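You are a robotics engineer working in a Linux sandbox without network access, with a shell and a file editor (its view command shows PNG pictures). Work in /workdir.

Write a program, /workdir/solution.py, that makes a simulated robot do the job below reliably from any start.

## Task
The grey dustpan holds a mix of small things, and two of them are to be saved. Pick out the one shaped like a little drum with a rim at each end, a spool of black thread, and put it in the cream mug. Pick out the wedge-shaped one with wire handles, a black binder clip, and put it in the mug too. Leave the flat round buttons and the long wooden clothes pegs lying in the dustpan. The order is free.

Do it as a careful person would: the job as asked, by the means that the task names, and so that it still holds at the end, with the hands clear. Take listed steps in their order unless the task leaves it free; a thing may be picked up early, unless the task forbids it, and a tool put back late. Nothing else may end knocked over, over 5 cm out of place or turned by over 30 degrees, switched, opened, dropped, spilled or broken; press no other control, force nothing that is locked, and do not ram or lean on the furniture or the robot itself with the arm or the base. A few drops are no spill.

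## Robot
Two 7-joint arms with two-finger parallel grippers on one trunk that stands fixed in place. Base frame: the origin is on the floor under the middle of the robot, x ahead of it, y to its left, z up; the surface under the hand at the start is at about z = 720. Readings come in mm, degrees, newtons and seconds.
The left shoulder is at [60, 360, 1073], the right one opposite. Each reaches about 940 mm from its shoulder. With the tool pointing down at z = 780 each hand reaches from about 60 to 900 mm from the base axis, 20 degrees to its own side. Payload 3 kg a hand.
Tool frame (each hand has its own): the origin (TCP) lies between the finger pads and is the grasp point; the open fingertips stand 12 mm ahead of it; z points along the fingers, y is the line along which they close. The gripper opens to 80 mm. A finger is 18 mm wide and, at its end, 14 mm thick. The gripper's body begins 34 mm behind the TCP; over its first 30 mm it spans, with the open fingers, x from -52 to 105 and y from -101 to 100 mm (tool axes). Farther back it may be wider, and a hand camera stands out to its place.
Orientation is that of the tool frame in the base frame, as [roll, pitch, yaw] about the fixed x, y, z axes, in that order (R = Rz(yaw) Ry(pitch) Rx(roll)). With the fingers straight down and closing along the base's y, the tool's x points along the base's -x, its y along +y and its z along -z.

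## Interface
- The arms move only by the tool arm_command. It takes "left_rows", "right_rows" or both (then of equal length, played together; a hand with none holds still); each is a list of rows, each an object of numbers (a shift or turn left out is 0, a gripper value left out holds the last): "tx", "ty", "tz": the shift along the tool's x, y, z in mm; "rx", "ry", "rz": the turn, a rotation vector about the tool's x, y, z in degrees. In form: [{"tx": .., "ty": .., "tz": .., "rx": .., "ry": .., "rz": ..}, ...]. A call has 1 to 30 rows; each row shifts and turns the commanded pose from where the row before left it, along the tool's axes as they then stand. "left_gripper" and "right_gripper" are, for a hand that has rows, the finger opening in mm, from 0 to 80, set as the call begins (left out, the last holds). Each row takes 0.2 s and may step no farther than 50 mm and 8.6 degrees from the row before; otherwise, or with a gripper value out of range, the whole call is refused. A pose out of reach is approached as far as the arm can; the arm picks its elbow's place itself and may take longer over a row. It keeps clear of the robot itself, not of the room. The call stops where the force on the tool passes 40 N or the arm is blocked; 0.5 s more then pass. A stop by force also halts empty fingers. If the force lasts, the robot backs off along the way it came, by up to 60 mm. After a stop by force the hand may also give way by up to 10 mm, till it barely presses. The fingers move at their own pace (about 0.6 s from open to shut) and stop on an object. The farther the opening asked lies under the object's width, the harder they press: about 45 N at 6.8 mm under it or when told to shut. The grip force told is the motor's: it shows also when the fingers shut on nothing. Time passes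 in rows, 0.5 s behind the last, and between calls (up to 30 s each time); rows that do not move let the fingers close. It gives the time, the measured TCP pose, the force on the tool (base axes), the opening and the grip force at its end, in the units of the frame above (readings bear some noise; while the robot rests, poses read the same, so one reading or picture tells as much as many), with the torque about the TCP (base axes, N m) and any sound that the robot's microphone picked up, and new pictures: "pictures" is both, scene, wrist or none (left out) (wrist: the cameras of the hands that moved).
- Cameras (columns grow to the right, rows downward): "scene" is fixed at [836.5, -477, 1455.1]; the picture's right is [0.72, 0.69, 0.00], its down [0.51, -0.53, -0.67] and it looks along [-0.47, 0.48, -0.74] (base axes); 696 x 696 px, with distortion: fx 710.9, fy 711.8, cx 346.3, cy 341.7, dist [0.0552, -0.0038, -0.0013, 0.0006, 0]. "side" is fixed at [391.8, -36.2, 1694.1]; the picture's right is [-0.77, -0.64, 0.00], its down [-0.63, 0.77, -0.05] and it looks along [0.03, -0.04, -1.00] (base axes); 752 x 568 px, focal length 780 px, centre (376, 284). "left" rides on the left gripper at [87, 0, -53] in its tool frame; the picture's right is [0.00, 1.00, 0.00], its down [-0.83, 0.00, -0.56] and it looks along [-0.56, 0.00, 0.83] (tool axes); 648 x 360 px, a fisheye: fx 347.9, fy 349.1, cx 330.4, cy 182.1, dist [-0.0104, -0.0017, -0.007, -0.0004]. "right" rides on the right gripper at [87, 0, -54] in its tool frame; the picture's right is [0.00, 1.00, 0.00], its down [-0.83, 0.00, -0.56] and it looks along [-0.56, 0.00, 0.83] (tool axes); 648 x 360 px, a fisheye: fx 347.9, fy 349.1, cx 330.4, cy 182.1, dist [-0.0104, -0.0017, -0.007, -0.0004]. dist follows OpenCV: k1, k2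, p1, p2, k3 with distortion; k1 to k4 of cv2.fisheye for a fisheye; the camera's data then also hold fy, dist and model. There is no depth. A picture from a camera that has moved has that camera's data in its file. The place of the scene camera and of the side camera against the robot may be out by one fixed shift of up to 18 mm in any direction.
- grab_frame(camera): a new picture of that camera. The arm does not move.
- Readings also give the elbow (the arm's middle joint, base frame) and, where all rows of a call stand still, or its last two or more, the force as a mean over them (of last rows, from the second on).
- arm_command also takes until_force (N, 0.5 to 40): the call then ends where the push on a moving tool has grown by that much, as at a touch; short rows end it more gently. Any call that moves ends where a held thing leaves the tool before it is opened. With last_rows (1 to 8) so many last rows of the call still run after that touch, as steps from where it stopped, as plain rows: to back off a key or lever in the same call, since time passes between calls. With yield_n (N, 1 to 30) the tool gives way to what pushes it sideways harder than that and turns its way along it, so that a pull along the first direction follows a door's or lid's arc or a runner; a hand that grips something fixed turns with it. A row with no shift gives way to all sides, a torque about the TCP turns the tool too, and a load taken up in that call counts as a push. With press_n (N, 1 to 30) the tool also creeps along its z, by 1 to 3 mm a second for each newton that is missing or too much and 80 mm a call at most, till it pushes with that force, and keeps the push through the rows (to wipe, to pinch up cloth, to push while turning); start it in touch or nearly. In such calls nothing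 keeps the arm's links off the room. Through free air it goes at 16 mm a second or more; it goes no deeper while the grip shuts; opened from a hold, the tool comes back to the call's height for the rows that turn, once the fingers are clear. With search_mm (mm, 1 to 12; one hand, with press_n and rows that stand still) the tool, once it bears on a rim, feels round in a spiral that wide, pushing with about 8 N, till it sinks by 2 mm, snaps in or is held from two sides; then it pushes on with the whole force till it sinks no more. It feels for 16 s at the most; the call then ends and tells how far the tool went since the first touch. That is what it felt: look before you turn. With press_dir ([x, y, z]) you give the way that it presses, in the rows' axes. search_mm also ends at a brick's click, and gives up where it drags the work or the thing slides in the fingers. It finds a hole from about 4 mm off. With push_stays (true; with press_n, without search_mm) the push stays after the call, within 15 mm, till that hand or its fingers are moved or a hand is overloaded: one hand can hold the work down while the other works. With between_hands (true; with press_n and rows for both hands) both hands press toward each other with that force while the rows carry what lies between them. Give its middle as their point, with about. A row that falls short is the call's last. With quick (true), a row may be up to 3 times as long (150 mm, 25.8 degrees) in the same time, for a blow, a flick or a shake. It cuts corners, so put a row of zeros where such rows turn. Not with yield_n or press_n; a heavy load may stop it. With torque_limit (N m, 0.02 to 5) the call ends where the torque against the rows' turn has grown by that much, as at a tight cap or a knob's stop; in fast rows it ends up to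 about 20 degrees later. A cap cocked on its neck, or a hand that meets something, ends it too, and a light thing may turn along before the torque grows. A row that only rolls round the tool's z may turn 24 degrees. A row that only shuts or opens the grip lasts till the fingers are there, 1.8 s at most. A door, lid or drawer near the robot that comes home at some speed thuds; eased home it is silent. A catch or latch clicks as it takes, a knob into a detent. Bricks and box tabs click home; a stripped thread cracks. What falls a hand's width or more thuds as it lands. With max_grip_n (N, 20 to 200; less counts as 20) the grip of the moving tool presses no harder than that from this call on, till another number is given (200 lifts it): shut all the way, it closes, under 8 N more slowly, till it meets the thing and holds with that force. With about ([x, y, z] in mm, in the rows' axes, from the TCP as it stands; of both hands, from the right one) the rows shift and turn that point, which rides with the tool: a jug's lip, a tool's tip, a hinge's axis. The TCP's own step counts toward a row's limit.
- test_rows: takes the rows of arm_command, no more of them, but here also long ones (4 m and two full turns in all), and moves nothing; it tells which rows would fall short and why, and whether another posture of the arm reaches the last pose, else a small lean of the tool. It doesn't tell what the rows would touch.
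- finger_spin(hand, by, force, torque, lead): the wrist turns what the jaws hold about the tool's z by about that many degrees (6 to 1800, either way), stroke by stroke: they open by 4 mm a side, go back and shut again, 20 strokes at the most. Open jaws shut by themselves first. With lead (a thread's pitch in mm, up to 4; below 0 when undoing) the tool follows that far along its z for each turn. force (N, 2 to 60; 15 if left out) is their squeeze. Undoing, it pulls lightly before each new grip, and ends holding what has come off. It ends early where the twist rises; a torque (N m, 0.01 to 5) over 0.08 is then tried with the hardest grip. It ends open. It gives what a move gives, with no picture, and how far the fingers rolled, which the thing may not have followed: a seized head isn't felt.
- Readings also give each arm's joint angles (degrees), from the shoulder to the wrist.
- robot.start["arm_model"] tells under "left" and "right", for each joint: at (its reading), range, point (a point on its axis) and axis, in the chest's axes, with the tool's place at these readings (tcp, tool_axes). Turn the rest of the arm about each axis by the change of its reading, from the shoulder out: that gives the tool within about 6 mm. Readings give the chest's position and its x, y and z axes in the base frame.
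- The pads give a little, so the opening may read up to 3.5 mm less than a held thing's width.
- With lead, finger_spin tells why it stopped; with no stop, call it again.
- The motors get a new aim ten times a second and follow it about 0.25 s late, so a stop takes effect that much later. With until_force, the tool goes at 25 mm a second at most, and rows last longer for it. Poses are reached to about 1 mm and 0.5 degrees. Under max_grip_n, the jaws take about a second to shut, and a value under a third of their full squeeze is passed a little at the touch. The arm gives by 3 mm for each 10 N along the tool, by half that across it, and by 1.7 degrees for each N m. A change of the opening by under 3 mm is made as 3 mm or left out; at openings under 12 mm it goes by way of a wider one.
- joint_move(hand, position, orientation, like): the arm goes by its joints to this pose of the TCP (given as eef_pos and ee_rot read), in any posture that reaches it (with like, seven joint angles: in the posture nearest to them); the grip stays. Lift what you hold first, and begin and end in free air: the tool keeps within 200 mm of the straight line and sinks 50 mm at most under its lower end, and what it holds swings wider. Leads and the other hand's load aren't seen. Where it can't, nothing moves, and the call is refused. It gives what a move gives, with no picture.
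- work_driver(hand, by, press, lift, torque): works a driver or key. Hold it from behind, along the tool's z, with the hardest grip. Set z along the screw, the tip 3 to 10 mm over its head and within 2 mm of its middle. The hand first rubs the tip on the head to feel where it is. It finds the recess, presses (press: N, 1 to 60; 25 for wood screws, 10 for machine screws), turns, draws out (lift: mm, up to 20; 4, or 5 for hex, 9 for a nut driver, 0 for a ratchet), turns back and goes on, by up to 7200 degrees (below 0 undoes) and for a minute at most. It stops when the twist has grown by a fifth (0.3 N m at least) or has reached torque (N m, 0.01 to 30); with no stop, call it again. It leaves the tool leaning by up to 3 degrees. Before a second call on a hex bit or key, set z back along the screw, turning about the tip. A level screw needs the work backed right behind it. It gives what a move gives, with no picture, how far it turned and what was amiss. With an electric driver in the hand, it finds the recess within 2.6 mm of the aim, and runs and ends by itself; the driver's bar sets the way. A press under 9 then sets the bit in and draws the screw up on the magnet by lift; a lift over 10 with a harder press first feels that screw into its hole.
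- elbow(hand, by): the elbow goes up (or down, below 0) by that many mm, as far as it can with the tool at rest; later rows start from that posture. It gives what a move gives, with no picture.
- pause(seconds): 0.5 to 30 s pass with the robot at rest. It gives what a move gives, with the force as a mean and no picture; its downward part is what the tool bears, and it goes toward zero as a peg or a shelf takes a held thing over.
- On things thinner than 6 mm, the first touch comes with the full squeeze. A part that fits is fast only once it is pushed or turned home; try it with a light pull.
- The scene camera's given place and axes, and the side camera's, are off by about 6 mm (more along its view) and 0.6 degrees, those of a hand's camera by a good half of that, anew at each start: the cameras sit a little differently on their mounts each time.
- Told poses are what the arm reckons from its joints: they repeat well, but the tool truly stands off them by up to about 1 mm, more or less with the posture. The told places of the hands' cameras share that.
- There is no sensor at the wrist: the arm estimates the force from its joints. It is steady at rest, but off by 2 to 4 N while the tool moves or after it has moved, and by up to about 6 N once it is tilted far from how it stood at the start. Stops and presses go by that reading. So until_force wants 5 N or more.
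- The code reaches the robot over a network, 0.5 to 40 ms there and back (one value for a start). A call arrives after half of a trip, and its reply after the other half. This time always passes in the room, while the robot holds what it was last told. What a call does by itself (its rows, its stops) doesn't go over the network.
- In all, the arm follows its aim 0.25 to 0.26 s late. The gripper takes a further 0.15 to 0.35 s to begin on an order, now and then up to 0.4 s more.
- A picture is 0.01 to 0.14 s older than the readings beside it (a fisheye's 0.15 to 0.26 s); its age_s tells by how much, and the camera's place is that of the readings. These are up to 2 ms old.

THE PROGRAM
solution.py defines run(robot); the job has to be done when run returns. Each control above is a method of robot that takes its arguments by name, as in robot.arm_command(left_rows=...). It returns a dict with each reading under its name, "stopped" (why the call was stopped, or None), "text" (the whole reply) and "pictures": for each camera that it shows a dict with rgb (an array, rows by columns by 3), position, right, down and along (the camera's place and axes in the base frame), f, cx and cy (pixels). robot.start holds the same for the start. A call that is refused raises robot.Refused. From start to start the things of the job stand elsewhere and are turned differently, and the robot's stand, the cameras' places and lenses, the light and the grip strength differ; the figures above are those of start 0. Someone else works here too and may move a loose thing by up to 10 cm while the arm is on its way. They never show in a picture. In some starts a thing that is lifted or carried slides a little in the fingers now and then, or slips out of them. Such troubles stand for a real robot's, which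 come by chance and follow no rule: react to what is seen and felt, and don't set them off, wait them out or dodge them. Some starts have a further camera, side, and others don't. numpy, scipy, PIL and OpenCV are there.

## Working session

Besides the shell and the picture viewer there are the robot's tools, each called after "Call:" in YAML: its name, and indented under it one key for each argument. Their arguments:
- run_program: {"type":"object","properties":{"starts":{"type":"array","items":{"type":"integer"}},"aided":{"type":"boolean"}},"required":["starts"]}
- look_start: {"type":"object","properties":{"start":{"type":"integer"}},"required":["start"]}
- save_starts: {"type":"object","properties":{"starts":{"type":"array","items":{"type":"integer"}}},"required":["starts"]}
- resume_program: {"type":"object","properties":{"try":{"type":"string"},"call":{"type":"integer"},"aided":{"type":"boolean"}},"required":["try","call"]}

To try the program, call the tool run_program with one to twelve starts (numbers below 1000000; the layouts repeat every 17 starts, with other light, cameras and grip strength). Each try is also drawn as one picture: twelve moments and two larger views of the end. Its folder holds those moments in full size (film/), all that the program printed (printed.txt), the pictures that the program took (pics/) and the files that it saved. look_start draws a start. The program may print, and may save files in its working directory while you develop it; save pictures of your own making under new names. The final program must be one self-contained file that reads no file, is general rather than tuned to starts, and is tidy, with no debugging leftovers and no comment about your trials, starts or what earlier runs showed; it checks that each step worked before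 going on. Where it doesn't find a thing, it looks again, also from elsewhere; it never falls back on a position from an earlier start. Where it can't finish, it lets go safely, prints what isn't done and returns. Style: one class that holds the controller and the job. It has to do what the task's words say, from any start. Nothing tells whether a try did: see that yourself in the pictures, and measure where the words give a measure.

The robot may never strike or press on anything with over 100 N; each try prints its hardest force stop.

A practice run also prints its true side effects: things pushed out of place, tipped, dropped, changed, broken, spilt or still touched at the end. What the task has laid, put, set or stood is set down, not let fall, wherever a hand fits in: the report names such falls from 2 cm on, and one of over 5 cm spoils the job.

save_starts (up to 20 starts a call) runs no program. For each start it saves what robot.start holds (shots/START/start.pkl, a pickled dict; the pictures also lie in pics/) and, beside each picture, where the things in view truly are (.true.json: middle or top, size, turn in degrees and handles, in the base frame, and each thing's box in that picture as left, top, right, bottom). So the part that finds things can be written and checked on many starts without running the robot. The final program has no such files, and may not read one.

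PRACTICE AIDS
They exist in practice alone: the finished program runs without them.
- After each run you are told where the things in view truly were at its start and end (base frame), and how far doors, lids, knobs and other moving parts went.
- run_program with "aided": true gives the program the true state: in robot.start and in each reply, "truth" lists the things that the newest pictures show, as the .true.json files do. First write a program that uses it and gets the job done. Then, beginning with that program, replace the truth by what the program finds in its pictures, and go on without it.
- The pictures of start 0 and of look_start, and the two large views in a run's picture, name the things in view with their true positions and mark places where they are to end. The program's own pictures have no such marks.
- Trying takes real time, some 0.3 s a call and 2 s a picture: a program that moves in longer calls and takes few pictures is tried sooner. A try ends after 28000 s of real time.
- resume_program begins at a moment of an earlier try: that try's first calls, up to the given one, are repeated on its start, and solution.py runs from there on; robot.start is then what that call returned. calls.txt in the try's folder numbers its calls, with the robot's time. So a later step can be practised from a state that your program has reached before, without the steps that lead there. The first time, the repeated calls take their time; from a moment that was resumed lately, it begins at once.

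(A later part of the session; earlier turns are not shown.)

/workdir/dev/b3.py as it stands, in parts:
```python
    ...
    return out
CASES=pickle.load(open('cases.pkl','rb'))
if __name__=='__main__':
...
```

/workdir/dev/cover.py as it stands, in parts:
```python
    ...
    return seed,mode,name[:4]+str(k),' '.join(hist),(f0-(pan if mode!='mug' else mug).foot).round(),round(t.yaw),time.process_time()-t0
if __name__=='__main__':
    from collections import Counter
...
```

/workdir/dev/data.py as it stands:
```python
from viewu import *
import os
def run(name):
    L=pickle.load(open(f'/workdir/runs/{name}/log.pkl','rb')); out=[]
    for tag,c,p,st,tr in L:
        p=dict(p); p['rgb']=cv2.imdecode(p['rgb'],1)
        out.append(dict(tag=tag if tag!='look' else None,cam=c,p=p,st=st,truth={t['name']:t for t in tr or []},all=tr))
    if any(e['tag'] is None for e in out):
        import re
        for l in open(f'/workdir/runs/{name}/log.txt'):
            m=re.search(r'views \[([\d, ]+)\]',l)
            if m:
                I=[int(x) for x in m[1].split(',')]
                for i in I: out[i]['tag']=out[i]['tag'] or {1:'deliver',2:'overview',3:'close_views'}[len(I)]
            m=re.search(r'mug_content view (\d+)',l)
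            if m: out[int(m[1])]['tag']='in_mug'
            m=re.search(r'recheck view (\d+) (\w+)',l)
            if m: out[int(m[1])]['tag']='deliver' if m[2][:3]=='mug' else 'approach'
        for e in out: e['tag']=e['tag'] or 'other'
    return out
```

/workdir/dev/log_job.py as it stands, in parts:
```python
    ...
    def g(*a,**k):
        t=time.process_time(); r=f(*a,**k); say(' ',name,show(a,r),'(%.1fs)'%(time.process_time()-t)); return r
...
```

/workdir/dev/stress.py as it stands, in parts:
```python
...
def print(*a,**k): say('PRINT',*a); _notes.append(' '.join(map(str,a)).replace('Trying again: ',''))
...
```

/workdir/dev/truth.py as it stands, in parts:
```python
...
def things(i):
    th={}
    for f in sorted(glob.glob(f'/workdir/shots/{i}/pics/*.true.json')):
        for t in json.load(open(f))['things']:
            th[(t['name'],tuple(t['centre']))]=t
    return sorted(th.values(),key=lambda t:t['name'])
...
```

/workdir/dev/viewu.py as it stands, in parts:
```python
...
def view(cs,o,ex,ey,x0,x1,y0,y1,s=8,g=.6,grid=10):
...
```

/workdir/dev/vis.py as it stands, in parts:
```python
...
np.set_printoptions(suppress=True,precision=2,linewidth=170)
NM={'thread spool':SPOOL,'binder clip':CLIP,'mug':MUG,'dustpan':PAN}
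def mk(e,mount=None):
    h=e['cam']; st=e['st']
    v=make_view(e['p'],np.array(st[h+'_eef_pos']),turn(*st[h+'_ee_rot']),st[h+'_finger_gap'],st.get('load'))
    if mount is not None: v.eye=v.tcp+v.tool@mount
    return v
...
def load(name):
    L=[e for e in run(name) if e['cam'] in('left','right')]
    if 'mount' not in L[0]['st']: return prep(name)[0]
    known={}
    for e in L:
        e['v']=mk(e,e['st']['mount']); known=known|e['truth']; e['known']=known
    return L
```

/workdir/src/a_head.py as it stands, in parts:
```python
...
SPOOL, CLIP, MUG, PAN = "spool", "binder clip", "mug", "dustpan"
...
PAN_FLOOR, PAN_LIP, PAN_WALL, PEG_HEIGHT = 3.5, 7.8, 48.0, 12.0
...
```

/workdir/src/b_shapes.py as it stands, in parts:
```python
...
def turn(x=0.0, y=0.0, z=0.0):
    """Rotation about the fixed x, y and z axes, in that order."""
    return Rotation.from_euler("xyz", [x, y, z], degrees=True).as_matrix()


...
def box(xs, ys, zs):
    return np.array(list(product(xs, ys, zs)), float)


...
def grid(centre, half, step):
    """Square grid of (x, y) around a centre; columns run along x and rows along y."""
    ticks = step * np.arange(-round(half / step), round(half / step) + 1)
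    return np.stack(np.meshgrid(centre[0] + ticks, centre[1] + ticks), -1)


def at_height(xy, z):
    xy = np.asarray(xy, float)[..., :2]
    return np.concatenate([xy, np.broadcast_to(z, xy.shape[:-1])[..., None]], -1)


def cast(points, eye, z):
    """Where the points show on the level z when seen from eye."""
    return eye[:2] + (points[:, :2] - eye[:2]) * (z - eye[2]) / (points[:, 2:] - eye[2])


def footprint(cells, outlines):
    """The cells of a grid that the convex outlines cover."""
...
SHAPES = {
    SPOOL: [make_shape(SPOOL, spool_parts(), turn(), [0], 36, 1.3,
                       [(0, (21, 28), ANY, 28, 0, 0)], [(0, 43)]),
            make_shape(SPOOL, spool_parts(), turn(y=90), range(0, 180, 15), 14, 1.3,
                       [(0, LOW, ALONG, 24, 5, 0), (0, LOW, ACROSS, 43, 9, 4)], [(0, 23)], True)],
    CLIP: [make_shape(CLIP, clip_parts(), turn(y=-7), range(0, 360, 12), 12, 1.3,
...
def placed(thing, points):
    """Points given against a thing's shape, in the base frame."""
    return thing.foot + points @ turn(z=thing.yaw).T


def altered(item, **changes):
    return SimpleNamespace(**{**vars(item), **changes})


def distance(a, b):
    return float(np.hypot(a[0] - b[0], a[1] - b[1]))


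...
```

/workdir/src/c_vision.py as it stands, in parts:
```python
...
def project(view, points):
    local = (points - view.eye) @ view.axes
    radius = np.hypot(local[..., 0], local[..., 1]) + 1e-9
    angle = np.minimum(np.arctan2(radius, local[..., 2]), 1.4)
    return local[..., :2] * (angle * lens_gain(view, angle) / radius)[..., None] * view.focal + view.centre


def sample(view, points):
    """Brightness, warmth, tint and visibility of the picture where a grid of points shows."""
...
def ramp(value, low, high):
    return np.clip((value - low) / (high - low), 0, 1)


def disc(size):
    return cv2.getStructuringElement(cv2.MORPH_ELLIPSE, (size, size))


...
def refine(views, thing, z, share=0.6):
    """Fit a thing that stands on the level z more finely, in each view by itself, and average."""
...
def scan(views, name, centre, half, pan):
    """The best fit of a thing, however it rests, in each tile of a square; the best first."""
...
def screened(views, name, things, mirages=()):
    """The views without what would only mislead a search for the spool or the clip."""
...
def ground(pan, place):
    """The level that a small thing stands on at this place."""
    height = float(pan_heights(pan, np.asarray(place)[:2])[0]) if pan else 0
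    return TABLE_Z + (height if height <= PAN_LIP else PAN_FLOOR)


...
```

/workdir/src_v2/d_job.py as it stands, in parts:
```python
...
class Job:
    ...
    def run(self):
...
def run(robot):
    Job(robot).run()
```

```bash
cd /workdir/dev && cat > cand.py <<'P'
from vis import *
from multiprocessing import Pool
cv2.setNumThreads(1)
C=pickle.load(open('cases.pkl','rb'))
mkth=lambda x:SimpleNamespace(shape=SHAPES[x[0]][x[1]],foot=x[2],yaw=x[3],score=1)
kof=lambda f:[id(x) for x in SHAPES[f.shape.name]].index(id(f.shape))
def work(r):
    if os.path.exists(f'/tmp/cand/{r}.pkl'): return r
    L=run(r); out=[]; K={}
    for e in L: K=K|e['truth']; e['known']=K
    for c in C[r]:
        E=[L[i] for i in c['idx']]
        for e in E:
            if 'mount' not in e['st']: return r
        V=[mk(e,e['st']['mount']) for e in E]; th={x[0]:mkth(x) for x in c['things']}; K=E[-1]['known']
        if SPOOL in th and distance(th[SPOOL].foot,th[MUG].foot if MUG in th else [0,0])<40: del th[SPOOL]
        clear=screened(V,CLIP,th); half=165 if c['tag']=='over' else 100
        fits=scan(clear,CLIP,c['c'],half,th[PAN]); t=mkth(c['t']); tc=np.array(K['binder clip']['centre'])
        near=[f for f in fits if distance(f.foot,t.foot)<10]
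        if c['inside']: near+=scan(clear,CLIP,t.foot,12,th[PAN])
        far=[f for f in fits if distance(f.foot,tc)>45][:6]
        out.append(dict(name=c['name'],tag=c['tag'],inside=c['inside'],t=c['t'],truth=K['binder clip'],things=[(n,kof(x),x.foot,x.yaw) for n,x in th.items()],
            E=[dict(cam=e['cam'],st=e['st'],p={**e['p'],'rgb':e['p']['rgb']}) for e in E],
            near=[(CLIP,kof(f),f.foot,f.yaw,f.score) for f in near],far=[(CLIP,kof(f),f.foot,f.yaw,f.score) for f in far]))
    pickle.dump(out,open(f'/tmp/cand/{r}.pkl','wb')); return r
if __name__=='__main__':
    os.makedirs('/tmp/cand',exist_ok=True)
    with Pool(2) as p:
        for r in p.imap_unordered(work,list(C)): print(r,flush=True)
P
OMP_NUM_THREADS=1 timeout 570 python3 cand.py; ls /tmp/cand | wc -l
```

```text
007_start11
007_start10
007_start7
007_start4
008_start12
008_start14
008_start13
008_start15
8
```

```bash
cd /workdir/dev && OMP_NUM_THREADS=1 timeout 1700 python3 cand.py | tail -7; ls -la /tmp/cand; free -m
```

```text
Still running in the background as job /tmp/bash_jobs.1000/ba18fe330e98 (pid 4417).
```

```bash
cat /tmp/bash_jobs.1000/ba18fe330e98/stdout | tail -22; cd /workdir/dev && cat > cev.py <<'P'
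# evaluate candidates with the current refine; usage: cev.py [variant.py]
from vis import *
import vis,glob
from multiprocessing import Pool
cv2.setNumThreads(1)
if len(sys.argv)>1: exec(open(sys.argv[1]).read(),vars(vis))
mkth=lambda x:SimpleNamespace(shape=SHAPES[x[0]][x[1]],foot=x[2],yaw=x[3],score=1)
def work(f):
    out=[]
    for c in pickle.load(open(f,'rb')):
        V=[mk(e,e['st']['mount']) for e in c['E']]; th={x[0]:mkth(x) for x in c['things']}; clear=vis.screened(V,CLIP,th)
        ev=lambda x:(vis.refine(clear,mkth(x),ground(th[PAN],x[2])),x[1])
        res=lambda l:[(g.score,k,g.foot,g.yaw) for g,k in map(ev,l)]
        out.append(dict(name=c['name'],tag=c['tag'],inside=c['inside'],t=c['t'],truth=c['truth'],pan=th[PAN].foot,
            near=res(sorted(c['near'],key=lambda x:-x[4])[:3]) if c['inside'] else [],far=res(c['far'][:4])))
    return out
def report(R,n=14):
    for tag in('over','clos'):
        P=[(max(c['near'],key=lambda x:x[0]),c) for c in R if c['tag']==tag and c['near']]; P.sort(key=lambda x:x[0][0])
        N=[(max(c['far'],key=lambda x:x[0]),c) for c in R if c['tag']==tag and c['far']]; N.sort(key=lambda x:-x[0][0])
        p=np.array([x[0][0] for x in P]); q=np.array([x[0][0] for x in N])
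        print(tag,len(p),len(q),'pos pct',np.percentile(p,[5,10,25,50]),'neg pct',np.percentile(q,[50,90,95,99]),'auc %.4f'%(p[:,None]>q).mean(),'outranked',sum(any(f[0]>x[0] for f in c['far']) for x,c in P),'wrong k',sum(x[1]!=c['t'][1] for x,c in P))
        print('  P',' '.join('%s k%d %.2f'%(c['name'].replace('start',''),x[1],x[0]) for x,c in P[:n]))
        print('  N',' '.join('%s k%d %.2f'%(c['name'].replace('start',''),x[1],x[0]) for x,c in N[:n]))
if __name__=='__main__':
    with Pool(2) as p: R=sum(p.map(work,sorted(glob.glob('/tmp/cand/*.pkl')),1),[])
    pickle.dump(R,open('cev.pkl','wb')); report(R,10)
P
time OMP_NUM_THREADS=1 python3 cev.py
```

```text
011_start8
total 444992
drwxr-xr-x 2 agent agent     4096 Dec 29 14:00 .
drwxrwxrwt 6 root  root      4096 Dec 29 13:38 ..
-rw-r--r-- 1 agent agent 30888139 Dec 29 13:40 007_start10.pkl
-rw-r--r-- 1 agent agent 16146974 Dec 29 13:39 007_start11.pkl
-rw-r--r-- 1 agent agent 38611550 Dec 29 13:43 007_start4.pkl
-rw-r--r-- 1 agent agent 20357495 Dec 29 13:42 007_start7.pkl
-rw-r--r-- 1 agent agent 15445941 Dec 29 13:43 008_start12.pkl
-rw-r--r-- 1 agent agent 15444951 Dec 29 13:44 008_start13.pkl
-rw-r--r-- 1 agent agent  8424727 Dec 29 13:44 008_start14.pkl
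-rw-r--r-- 1 agent agent 32995481 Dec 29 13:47 008_start15.pkl
-rw-r--r-- 1 agent agent 10531529 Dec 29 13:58 009_start13.pkl
-rw-r--r-- 1 agent agent 18957150 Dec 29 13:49 011_start1.pkl
-rw-r--r-- 1 agent agent 58976484 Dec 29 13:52 011_start16.pkl
-rw-r--r-- 1 agent agent 49144334 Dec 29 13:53 011_start3.pkl
-rw-r--r-- 1 agent agent 68097650 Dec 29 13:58 011_start5.pkl
-rw-r--r-- 1 agent agent 35801136 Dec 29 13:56 011_start6.pkl
-rw-r--r-- 1 agent agent 35805175 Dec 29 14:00 011_start8.pkl
               total        used        free      shared  buff/cache   available
Mem:            3984         341        3181          13         690        3642
Swap:              0           0           0
over 77 179 pos pct [0.37 0.48 0.53 0.57] neg pct [0.41 0.46 0.48 0.56] auc 0.9298 outranked 8 wrong k 2
  P 3:130 k0 0.30 3:104 k0 0.36 16:51 k0 0.37 3:167 k0 0.37 3:121 k0 0.37 16:44 k0 0.39 5:32 k0 0.44 4:40 k2 0.48 16:53 k0 0.48 6:19 k1 0.49
  N 8:196 k0 0.62 8:184 k0 0.58 6:19 k2 0.55 6:25 k2 0.53 16:32 k2 0.51 5:43 k2 0.50 8:14 k2 0.49 5:32 k2 0.49 4:10 k2 0.48 16:38 k2 0.48
clos 46 81 pos pct [0.5  0.52 0.6  0.63] neg pct [0.36 0.43 0.44 0.46] auc 0.9984 outranked 0 wrong k 0
  P 16:64 k0 0.43 4:42 k1 0.49 5:39 k1 0.50 5:28 k1 0.50 8:10 k0 0.51 15:10 k0 0.53 5:45 k1 0.54 16:34 k0 0.55 3:10 k0 0.57 12:16 k0 0.58
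  N 8:180 k0 0.49 6:21 k2 0.45 13:148 k2 0.44 16:40 k2 0.44 16:34 k2 0.44 7:89 k2 0.44 7:83 k2 0.43 7:95 k2 0.43 5:39 k2 0.43 15:126 k2 0.43
real	1m41.202s
user	3m11.002s
sys	0m0.873s
```

```bash
cd /workdir/dev && cat > cshow.py <<'P'
from vis import *
import glob
R=pickle.load(open('cev.pkl','rb')); want=sys.argv[1:]; ims={}
for f in glob.glob('/tmp/cand/*.pkl'):
    r=os.path.basename(f)[4:-4]
    if not any(w[1:].split(':')[0]==r[5:] for w in want): continue
    for c in pickle.load(open(f,'rb')):
        for w in want:
            if c['name']=='start'+w[1:]:
                x=[x for x in R if x['name']==c['name'] and np.allclose(x['t'][2],c['t'][2])][0]; l=x['near' if w[0]=='P' else 'far']
                if not l: continue
                s,k,foot,yaw=max(l,key=lambda x:x[0]); col=[]
                for j,e in enumerate([c['E'][0],c['E'][-1]]):
                    v=mk(e,e['st']['mount']); cells=grid(foot,50,.6); z=foot[2]+12; px=project(v,at_height(cells,z)).astype(np.float32)
                    im=cv2.remap(e['p']['rgb'][...,::-1].copy(),px,None,cv2.INTER_CUBIC); im=(255*(im/255.)**.7).astype(np.uint8)
                    if j:
                        for cs,_,_ in SHAPES[CLIP][k].parts: cv2.polylines(im,[cv2.convexHull(np.int32((cast(foot+cs@turn(z=yaw).T,v.eye,z)-cells[0,0])/.6*16))],True,(0,255,0),1,cv2.LINE_AA,4)
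                    else: cv2.putText(im,'%s k%d %.2f'%(w,k,s),(2,12),0,.45,(0,255,255),1)
                    col.append(im)
                ims[w]=np.vstack(col)
ims=[ims[w] for w in want if w in ims]
while len(ims)%8: ims.append(ims[0]*0)
cv2.imwrite('m.png',np.vstack([np.hstack(ims[i:i+8]) for i in range(0,len(ims),8)]))
P
python3 cshow.py P3:130 P3:104 P16:51 P3:167 P16:44 P5:32 P16:64 P5:39 N8:196 N8:184 N6:19 N6:25 N16:32 N5:43 N8:14 N5:32 N8:180 N6:21 N13:148 N16:40 N16:34 N7:89 N5:39 N15:126
```

```text
(no output)
```

View /workdir/dev/m.png

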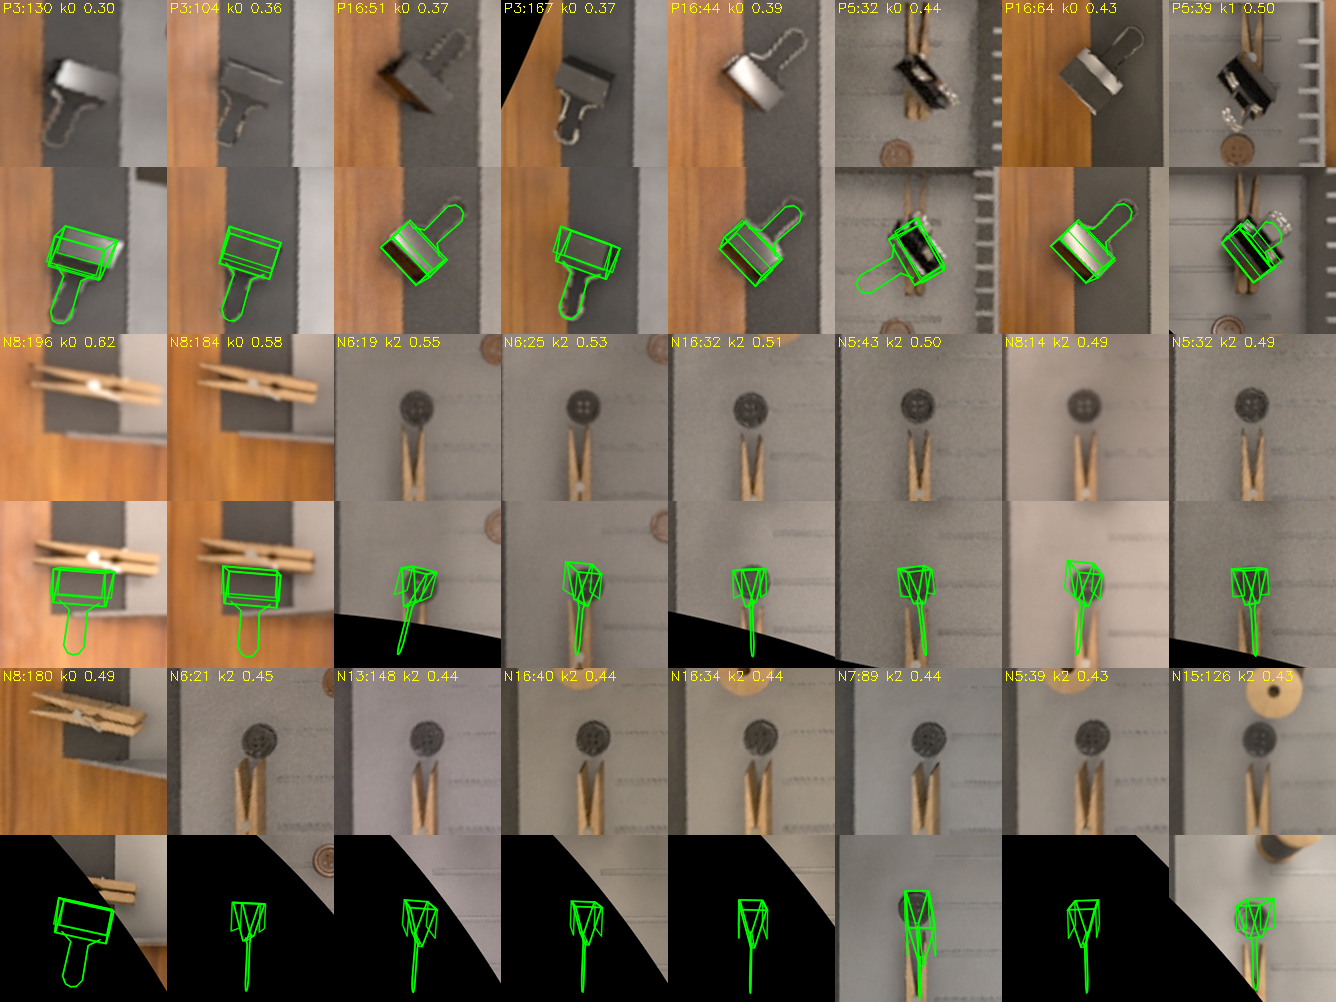

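```bash
cd /workdir/dev && cat > var.py <<'P'
E_=os.environ.get
WIRE=int(E_('WIRE',165)); TB=float(E_('TB',0)); SOFT=float(E_('SOFT',.1)); WOOD=int(E_('WOOD',0)); LIP=int(E_('LIP',0))
for s_ in SHAPES[CLIP]: s_.parts[:]=[(c,p,WIRE if p is None else sh) for c,p,sh in s_.parts]
def edge_field(images, blur, soft):
    xx = yy = xy = 0
    for image in images:
        image = cv2.GaussianBlur(image, (0, 0), blur)
        dx, dy = (cv2.Sobel(image, cv2.CV_32F, *d, scale=0.3 * (blur + 0.6)) for d in ((1, 0), (0, 1)))
        xx, yy, xy = xx + dx * dx, yy + dy * dy, xy + dx * dy
    if TB and len(images)>1: xx,yy,xy=(cv2.GaussianBlur(a,(0,0),TB*blur) for a in(xx,yy,xy))
    if len(images)>1: soft=SOFT
    return np.dstack([xx - yy, 2 * xy]) / (xx + yy + soft * soft)[..., None]
_f=features
def features(view,cells,z,pixel,span):
    im,seen=_f(view,cells,z,pixel,span)
    if WOOD:
        k=lambda mm:disc(int(mm/pixel)|1)
        wood=cv2.dilate(cv2.erode(np.float32(im[...,3]>.5),k(4)),k(9))
        im[...,:2]*=1-wood[...,None]
    return im,seen
if LIP:
    _w=pan_walls
    def pan_walls(): return _w()+[box([-114,-108],[-124,124],[0]),box([-67,-61],[-124,124],[PAN_LIP])]
P
export OMP_NUM_THREADS=1; for v in "WOOD=1" "WOOD=1 WIRE=255" "WOOD=1 WIRE=255 TB=1" "WOOD=1 WIRE=255 TB=1 SOFT=.06 LIP=1" ; do echo "== $v"; env $v python3 cev.py var.py | cut -c1-150; done
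```

```text
== WOOD=1
over 77 179 pos pct [0.29 0.37 0.42 0.54] neg pct [0.39 0.43 0.45 0.47] auc 0.8653 outranked 11 wrong k 4
  P 16:51 k0 0.24 16:44 k0 0.27 3:104 k0 0.27 3:130 k0 0.28 3:167 k0 0.29 3:121 k0 0.31 4:45 k1 0.32 6:19 k0 0.36 4:40 k2 0.38 16:78 k2 0.39
  N 8:184 k0 0.47 5:2 k0 0.47 6:19 k2 0.47 11:134 k0 0.46 5:126 k0 0.46 16:70 k0 0.45 4:24 k0 0.45 16:0 k0 0.45 4:8 k0 0.45 16:116 k0 0.45
clos 46 81 pos pct [0.42 0.46 0.55 0.62] neg pct [0.33 0.38 0.39 0.4 ] auc 0.9987 outranked 0 wrong k 0
  P 5:28 k1 0.39 16:64 k0 0.39 5:39 k1 0.42 5:22 k0 0.43 5:45 k1 0.46 4:42 k1 0.46 13:12 k0 0.50 13:12 k0 0.50 8:10 k0 0.51 10:12 k0 0.53
  N 11:128 k0 0.40 3:111 k0 0.40 5:128 k0 0.39 4:87 k0 0.39 4:47 k0 0.39 16:137 k0 0.38 5:28 k0 0.38 16:125 k0 0.38 14:11 k0 0.38 6:4 k2 0.37
== WOOD=1 WIRE=255
over 77 179 pos pct [0.27 0.33 0.41 0.49] neg pct [0.36 0.42 0.44 0.46] auc 0.8356 outranked 13 wrong k 4
  P 16:51 k0 0.22 3:167 k0 0.23 3:104 k0 0.26 3:130 k0 0.27 3:121 k0 0.28 6:19 k0 0.28 4:45 k1 0.30 16:44 k0 0.30 16:110 k0 0.34 13:10 k0 0.35
  N 4:123 k2 0.48 6:19 k2 0.47 3:0 k2 0.46 14:0 k2 0.45 3:121 k2 0.45 16:129 k2 0.45 13:0 k2 0.45 13:0 k2 0.45 4:8 k0 0.44 4:40 k2 0.44
clos 46 81 pos pct [0.4  0.44 0.52 0.58] neg pct [0.31 0.34 0.35 0.38] auc 0.9979 outranked 0 wrong k 0
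  P 5:28 k1 0.35 16:64 k0 0.39 5:39 k1 0.39 4:42 k1 0.42 5:22 k0 0.42 5:45 k1 0.45 13:12 k0 0.45 13:12 k0 0.46 10:12 k0 0.49 8:10 k0 0.49
  N 5:128 k2 0.43 16:149 k2 0.37 7:83 k2 0.36 16:64 k0 0.36 10:33 k2 0.35 11:128 k0 0.35 8:4 k2 0.35 5:107 k2 0.34 16:125 k0 0.34 3:111 k0 0.34
== WOOD=1 WIRE=255 TB=1
over 77 179 pos pct [0.28 0.33 0.41 0.51] neg pct [0.38 0.45 0.47 0.49] auc 0.8261 outranked 15 wrong k 4
  P 3:167 k0 0.24 16:51 k0 0.25 3:104 k0 0.27 6:19 k0 0.28 3:121 k0 0.28 3:130 k0 0.30 4:45 k1 0.31 16:44 k0 0.33 16:110 k0 0.34 13:10 k0 0.35
  N 4:123 k2 0.49 3:0 k2 0.49 14:0 k2 0.49 3:121 k2 0.48 6:19 k2 0.48 4:40 k2 0.47 10:38 k2 0.47 13:0 k2 0.47 16:129 k2 0.47 13:0 k2 0.47
clos 46 81 pos pct [0.42 0.45 0.54 0.6 ] neg pct [0.32 0.35 0.36 0.39] auc 0.9979 outranked 0 wrong k 0
  P 5:28 k1 0.36 5:39 k1 0.41 16:64 k0 0.42 5:22 k0 0.43 4:42 k1 0.43 5:45 k1 0.46 13:12 k0 0.46 13:12 k0 0.46 10:12 k0 0.50 8:10 k0 0.52
  N 5:128 k2 0.45 16:149 k2 0.38 7:83 k2 0.37 8:4 k2 0.37 10:33 k2 0.36 16:64 k0 0.36 5:107 k2 0.35 6:21 k2 0.35 11:128 k0 0.35 7:89 k2 0.35
== WOOD=1 WIRE=255 TB=1 SOFT=.06 LIP=1
over 77 179 pos pct [0.34 0.36 0.45 0.56] neg pct [0.39 0.47 0.48 0.5 ] auc 0.8410 outranked 13 wrong k 4
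  P 16:51 k0 0.30 6:19 k0 0.31 4:45 k1 0.32 3:167 k0 0.33 16:110 k0 0.35 16:44 k0 0.36 6:97 k1 0.36 16:78 k2 0.36 4:40 k1 0.37 3:130 k0 0.37
  N 4:123 k2 0.54 6:19 k2 0.51 8:184 k0 0.50 16:129 k2 0.49 8:196 k0 0.49 15:130 k0 0.49 6:13 k0 0.49 16:8 k0 0.48 10:38 k0 0.48 7:0 k0 0.48
clos 46 81 pos pct [0.43 0.46 0.58 0.65] neg pct [0.34 0.38 0.39 0.43] auc 0.9941 outranked 1 wrong k 0
  P 5:28 k1 0.37 5:39 k1 0.42 16:64 k0 0.43 4:42 k1 0.45 5:22 k0 0.45 5:45 k1 0.47 13:12 k0 0.48 13:12 k0 0.49 10:12 k0 0.53 8:10 k0 0.58
  N 5:128 k2 0.48 16:64 k0 0.41 5:107 k2 0.40 7:83 k2 0.39 8:4 k2 0.39 16:149 k2 0.39 10:33 k2 0.39 4:47 k2 0.39 4:87 k2 0.38 16:46 k2 0.38
```

```bash
cd /workdir/dev && cat > cpri.py <<'P'
from vis import *
from cev import report
R0=pickle.load(open(sys.argv[1],'rb'))
for k2,lip in ((0,0),(.07,.1),(.08,.15)):
    R=[]
    for c in R0:
        def adj(x):
            d=x[2]-c['pan']; on=(-113<d[0]<-62)&(abs(d[1])<118)
            return (x[0]-k2*(x[1]==2)+lip*on,*x[1:])
        R.append({**c,'near':[adj(x) for x in c['near']],'far':[adj(x) for x in c['far']]})
    print('--',k2,lip); report(R,8)
P
export OMP_NUM_THREADS=1; i=0; for v in "LIP=0" "LIP=1" "LIP=1 SOFT=.07"; do echo "== $v"; env $v python3 cev.py var.py >/dev/null; cp cev.pkl /tmp/cev$i.pkl; python3 - /tmp/cev$i.pkl <<'P' | cut -c1-140 | tail -n +8
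import sys; f=sys.argv[1]; sys.argv=sys.argv[:1]
exec(open('cpri.py').read().replace('sys.argv[1]','f').replace('((0,0),(.07,.1),(.08,.15))','((0,0),(.07,.1))'))
P
i=$((i+1)); done
```

```text
== LIP=0
== LIP=1
== LIP=1 SOFT=.07Traceback (most recent call last):
  File "<stdin>", line 2, in <module>
  File "<string>", line 3, in <module>
FileNotFoundError: [Errno 2] No such file or directory: 'c_vision'
Traceback (most recent call last):
  File "<stdin>", line 2, in <module>
  File "<string>", line 3, in <module>
FileNotFoundError: [Errno 2] No such file or directory: 'c_vision'
Traceback (most recent call last):
  File "<stdin>", line 2, in <module>
  File "<string>", line 3, in <module>
FileNotFoundError: [Errno 2] No such file or directory: 'c_vision'
```

```bash
cd /workdir/dev && sed -i 's/^from vis import \*/import sys; PK=sys.argv.pop()\nfrom vis import */; s/open(sys.argv\[1\]/open(PK/; s/((0,0),(.07,.1),(.08,.15))/((.07,.1),)/' cpri.py && for i in 0 1 2; do python3 cpri.py /tmp/cev$i.pkl | cut -c1-140; done
```

```text
-- 0.07 0.1
over 77 179 pos pct [0.47 0.49 0.53 0.57] neg pct [0.46 0.52 0.54 0.6 ] auc 0.9054 outranked 9 wrong k 1
  P 3:130 k0 0.40 5:32 k0 0.44 3:104 k0 0.46 4:40 k1 0.46 16:51 k0 0.47 3:167 k0 0.47 3:121 k0 0.47 16:44 k0 0.49
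  N 8:196 k0 0.72 8:184 k0 0.68 5:2 k0 0.57 6:13 k0 0.56 16:70 k0 0.55 4:24 k0 0.55 16:0 k0 0.55 4:8 k0 0.55
clos 46 81 pos pct [0.51 0.53 0.6  0.63] neg pct [0.35 0.47 0.48 0.52] auc 0.9970 outranked 0 wrong k 0
  P 4:42 k1 0.49 5:39 k1 0.50 5:28 k1 0.50 8:10 k0 0.51 15:10 k0 0.53 16:64 k0 0.53 5:45 k1 0.54 16:34 k0 0.55
  N 8:180 k0 0.59 3:111 k0 0.50 4:87 k0 0.49 4:47 k0 0.49 16:137 k0 0.48 5:28 k0 0.48 16:125 k0 0.48 14:11 k0 0.48
-- 0.07 0.1
over 77 179 pos pct [0.46 0.49 0.53 0.57] neg pct [0.44 0.55 0.56 0.62] auc 0.8807 outranked 12 wrong k 1
  P 3:130 k0 0.43 5:32 k0 0.44 16:51 k0 0.44 3:104 k0 0.46 4:40 k1 0.46 16:44 k0 0.47 3:167 k0 0.47 3:121 k0 0.48
  N 8:196 k0 0.75 8:184 k0 0.71 4:24 k0 0.59 10:38 k0 0.58 16:70 k0 0.57 10:0 k0 0.57 16:44 k0 0.57 4:123 k0 0.56
clos 46 81 pos pct [0.5  0.52 0.6  0.63] neg pct [0.35 0.47 0.5  0.52] auc 0.9930 outranked 1 wrong k 0
  P 4:42 k1 0.49 5:39 k1 0.50 16:64 k0 0.50 5:28 k1 0.50 8:10 k0 0.51 15:10 k0 0.53 5:45 k1 0.54 16:34 k0 0.55
  N 5:28 k0 0.53 3:111 k0 0.52 15:43 k0 0.51 8:180 k0 0.51 4:87 k0 0.50 4:47 k0 0.50 5:197 k0 0.49 3:132 k0 0.49
-- 0.07 0.1
over 77 179 pos pct [0.49 0.5  0.56 0.59] neg pct [0.45 0.56 0.58 0.63] auc 0.8969 outranked 11 wrong k 1
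  P 5:32 k0 0.45 3:130 k0 0.45 16:51 k0 0.46 4:40 k1 0.48 16:44 k0 0.49 3:104 k0 0.49 3:167 k0 0.50 10:36 k1 0.50
  N 8:196 k0 0.76 8:184 k0 0.73 4:24 k0 0.61 10:38 k0 0.60 16:70 k0 0.59 10:0 k0 0.59 5:14 k0 0.58 4:123 k0 0.58
clos 46 81 pos pct [0.52 0.54 0.63 0.66] neg pct [0.36 0.48 0.51 0.53] auc 0.9949 outranked 1 wrong k 0
  P 4:42 k1 0.50 5:39 k1 0.50 5:28 k1 0.52 16:64 k0 0.53 8:10 k0 0.53 15:10 k0 0.55 5:45 k1 0.56 16:34 k0 0.58
  N 5:28 k0 0.54 3:111 k0 0.53 15:43 k0 0.52 8:180 k0 0.52 4:87 k0 0.51 4:47 k0 0.51 5:197 k0 0.50 3:132 k0 0.49
```

```bash
cd /workdir/dev && cat >> var.py <<'P'
OWN=float(E_('OWN',0))
_s=screened
def screened(views,name,things,mirages=()):
    lip=[placed(things[PAN],things[PAN].shape.parts[1][0])] if name==CLIP and PAN in things else []
    return [altered(v,lip=lip) for v in _s(views,name,things,mirages)]
_f2=features
def features(view,cells,z,pixel,span):
    im,seen=_f2(view,cells,z,pixel,span)
    if OWN and getattr(view,'lip',None):
        lip=(footprint(cells,[cast(view.lip[0],view.eye,z)])>0)&seen
        if lip.any():
            b=sample(view,at_height(cells,z))[0]
            im[lip,2]=ramp(np.abs(b[lip]-np.median(b[lip])),OWN,3*OWN)
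    return im,seen
P
sed -i 's/((.07,.1),)/((.07,0),(.07,.07))/' cpri.py
export OMP_NUM_THREADS=1; i=0; for v in "OWN=.07" "OWN=.07 LIP=1" "OWN=.07 LIP=1 SOFT=.07"; do echo "== $v"; env $v python3 cev.py var.py >/dev/null; cp cev.pkl /tmp/cev$i.pkl; python3 cpri.py /tmp/cev$i.pkl | cut -c1-140; i=$((i+1)); done
```

```text
== OWN=.07
-- 0.07 0
over 77 179 pos pct [0.46 0.49 0.53 0.57] neg pct [0.33 0.41 0.42 0.46] auc 0.9904 outranked 1 wrong k 1
  P 3:104 k0 0.36 3:167 k0 0.37 3:121 k0 0.38 5:32 k0 0.44 4:40 k1 0.46 16:51 k0 0.49 6:19 k1 0.49 10:36 k1 0.49
  N 6:19 k2 0.48 16:116 k0 0.47 11:134 k0 0.46 6:25 k2 0.46 5:126 k0 0.46 5:172 k0 0.45 4:45 k1 0.45 16:32 k2 0.44
clos 46 81 pos pct [0.51 0.52 0.6  0.63] neg pct [0.31 0.37 0.4  0.42] auc 1.0000 outranked 0 wrong k 0
  P 4:42 k1 0.49 5:39 k1 0.50 5:28 k1 0.50 8:10 k0 0.51 16:64 k0 0.52 15:10 k0 0.53 5:45 k1 0.54 16:34 k0 0.55
  N 13:148 k1 0.42 16:34 k1 0.42 7:83 k1 0.41 5:128 k0 0.41 11:128 k0 0.40 6:21 k1 0.40 7:89 k1 0.40 7:95 k1 0.39
-- 0.07 0.07
over 77 179 pos pct [0.46 0.5  0.53 0.57] neg pct [0.33 0.41 0.42 0.46] auc 0.9977 outranked 0 wrong k 1
  P 3:104 k0 0.43 3:167 k0 0.44 5:32 k0 0.44 3:121 k0 0.45 4:40 k1 0.46 6:19 k1 0.49 10:36 k1 0.49 4:45 k1 0.49
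  N 6:19 k2 0.48 16:116 k0 0.47 11:134 k0 0.46 6:25 k2 0.46 5:126 k0 0.46 5:172 k0 0.45 4:45 k1 0.45 16:32 k2 0.44
clos 46 81 pos pct [0.51 0.54 0.6  0.63] neg pct [0.31 0.39 0.41 0.42] auc 1.0000 outranked 0 wrong k 0
  P 4:42 k1 0.49 5:39 k1 0.50 5:28 k1 0.50 8:10 k0 0.51 15:10 k0 0.53 5:45 k1 0.54 16:34 k0 0.55 3:10 k0 0.57
  N 8:180 k0 0.44 13:148 k1 0.42 16:34 k1 0.42 7:83 k1 0.41 5:128 k0 0.41 11:128 k0 0.40 6:21 k1 0.40 7:89 k1 0.40
== OWN=.07 LIP=1
-- 0.07 0
over 77 179 pos pct [0.46 0.49 0.53 0.57] neg pct [0.33 0.41 0.42 0.46] auc 0.9935 outranked 0 wrong k 1
  P 3:104 k0 0.39 3:167 k0 0.40 3:121 k0 0.40 5:32 k0 0.44 4:40 k1 0.46 16:51 k0 0.47 6:19 k1 0.49 10:36 k1 0.49
  N 6:19 k2 0.48 16:116 k0 0.47 11:134 k0 0.46 6:25 k2 0.46 5:126 k0 0.46 5:172 k0 0.45 4:45 k1 0.45 16:32 k2 0.44
clos 46 81 pos pct [0.5  0.52 0.6  0.63] neg pct [0.3  0.37 0.4  0.42] auc 1.0000 outranked 0 wrong k 0
  P 4:42 k1 0.49 16:64 k0 0.49 5:39 k1 0.50 5:28 k1 0.50 8:10 k0 0.51 15:10 k0 0.53 5:45 k1 0.54 16:34 k0 0.55
  N 13:148 k1 0.42 16:34 k1 0.42 7:83 k1 0.41 5:128 k0 0.41 11:128 k0 0.40 6:21 k1 0.40 7:89 k1 0.40 7:95 k1 0.39
-- 0.07 0.07
over 77 179 pos pct [0.47 0.5  0.53 0.57] neg pct [0.33 0.41 0.42 0.46] auc 0.9988 outranked 0 wrong k 1
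  P 5:32 k0 0.44 3:104 k0 0.46 4:40 k1 0.46 3:167 k0 0.47 3:121 k0 0.47 6:19 k1 0.49 10:36 k1 0.49 4:45 k1 0.49
  N 6:19 k2 0.48 16:116 k0 0.47 11:134 k0 0.46 6:25 k2 0.46 5:126 k0 0.46 5:172 k0 0.45 4:45 k1 0.45 16:32 k2 0.44
clos 46 81 pos pct [0.51 0.54 0.6  0.63] neg pct [0.31 0.37 0.4  0.42] auc 1.0000 outranked 0 wrong k 0
  P 4:42 k1 0.49 5:39 k1 0.50 5:28 k1 0.50 8:10 k0 0.51 15:10 k0 0.53 5:45 k1 0.54 16:34 k0 0.55 16:64 k0 0.56
  N 13:148 k1 0.42 16:34 k1 0.42 7:83 k1 0.41 5:128 k0 0.41 11:128 k0 0.40 6:21 k1 0.40 7:89 k1 0.40 7:95 k1 0.39
== OWN=.07 LIP=1 SOFT=.07
-- 0.07 0
over 77 179 pos pct [0.47 0.51 0.56 0.59] neg pct [0.36 0.44 0.45 0.49] auc 0.9928 outranked 1 wrong k 1
  P 3:104 k0 0.42 3:167 k0 0.42 3:121 k0 0.43 5:32 k0 0.45 4:40 k1 0.48 16:51 k0 0.49 10:36 k1 0.50 6:19 k1 0.50
  N 6:19 k2 0.51 11:134 k0 0.49 5:126 k0 0.49 16:116 k0 0.48 5:172 k0 0.48 6:25 k2 0.48 4:45 k1 0.47 16:32 k2 0.46
clos 46 81 pos pct [0.52 0.54 0.63 0.66] neg pct [0.33 0.39 0.43 0.45] auc 1.0000 outranked 0 wrong k 0
  P 4:42 k1 0.50 5:39 k1 0.50 5:28 k1 0.52 16:64 k0 0.52 8:10 k0 0.53 15:10 k0 0.55 5:45 k1 0.56 16:34 k0 0.58
  N 13:148 k1 0.45 16:34 k1 0.44 5:128 k0 0.43 7:83 k1 0.43 6:21 k1 0.43 7:89 k1 0.42 7:95 k1 0.42 11:128 k0 0.42
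-- 0.07 0.07
over 77 179 pos pct [0.5  0.51 0.56 0.6 ] neg pct [0.36 0.44 0.45 0.49] auc 0.9982 outranked 1 wrong k 1
  P 5:32 k0 0.45 4:40 k1 0.48 3:104 k0 0.49 3:167 k0 0.49 3:121 k0 0.50 10:36 k1 0.50 6:19 k1 0.50 6:97 k1 0.51
  N 6:19 k2 0.51 11:134 k0 0.49 5:126 k0 0.49 16:116 k0 0.48 5:172 k0 0.48 6:25 k2 0.48 4:45 k1 0.47 16:32 k2 0.46
clos 46 81 pos pct [0.52 0.56 0.63 0.66] neg pct [0.33 0.39 0.43 0.45] auc 1.0000 outranked 0 wrong k 0
  P 4:42 k1 0.50 5:39 k1 0.50 5:28 k1 0.52 8:10 k0 0.53 15:10 k0 0.55 5:45 k1 0.56 16:34 k0 0.58 16:64 k0 0.59
  N 13:148 k1 0.45 16:34 k1 0.44 5:128 k0 0.43 7:83 k1 0.43 6:21 k1 0.43 7:89 k1 0.42 7:95 k1 0.42 11:128 k0 0.42
```

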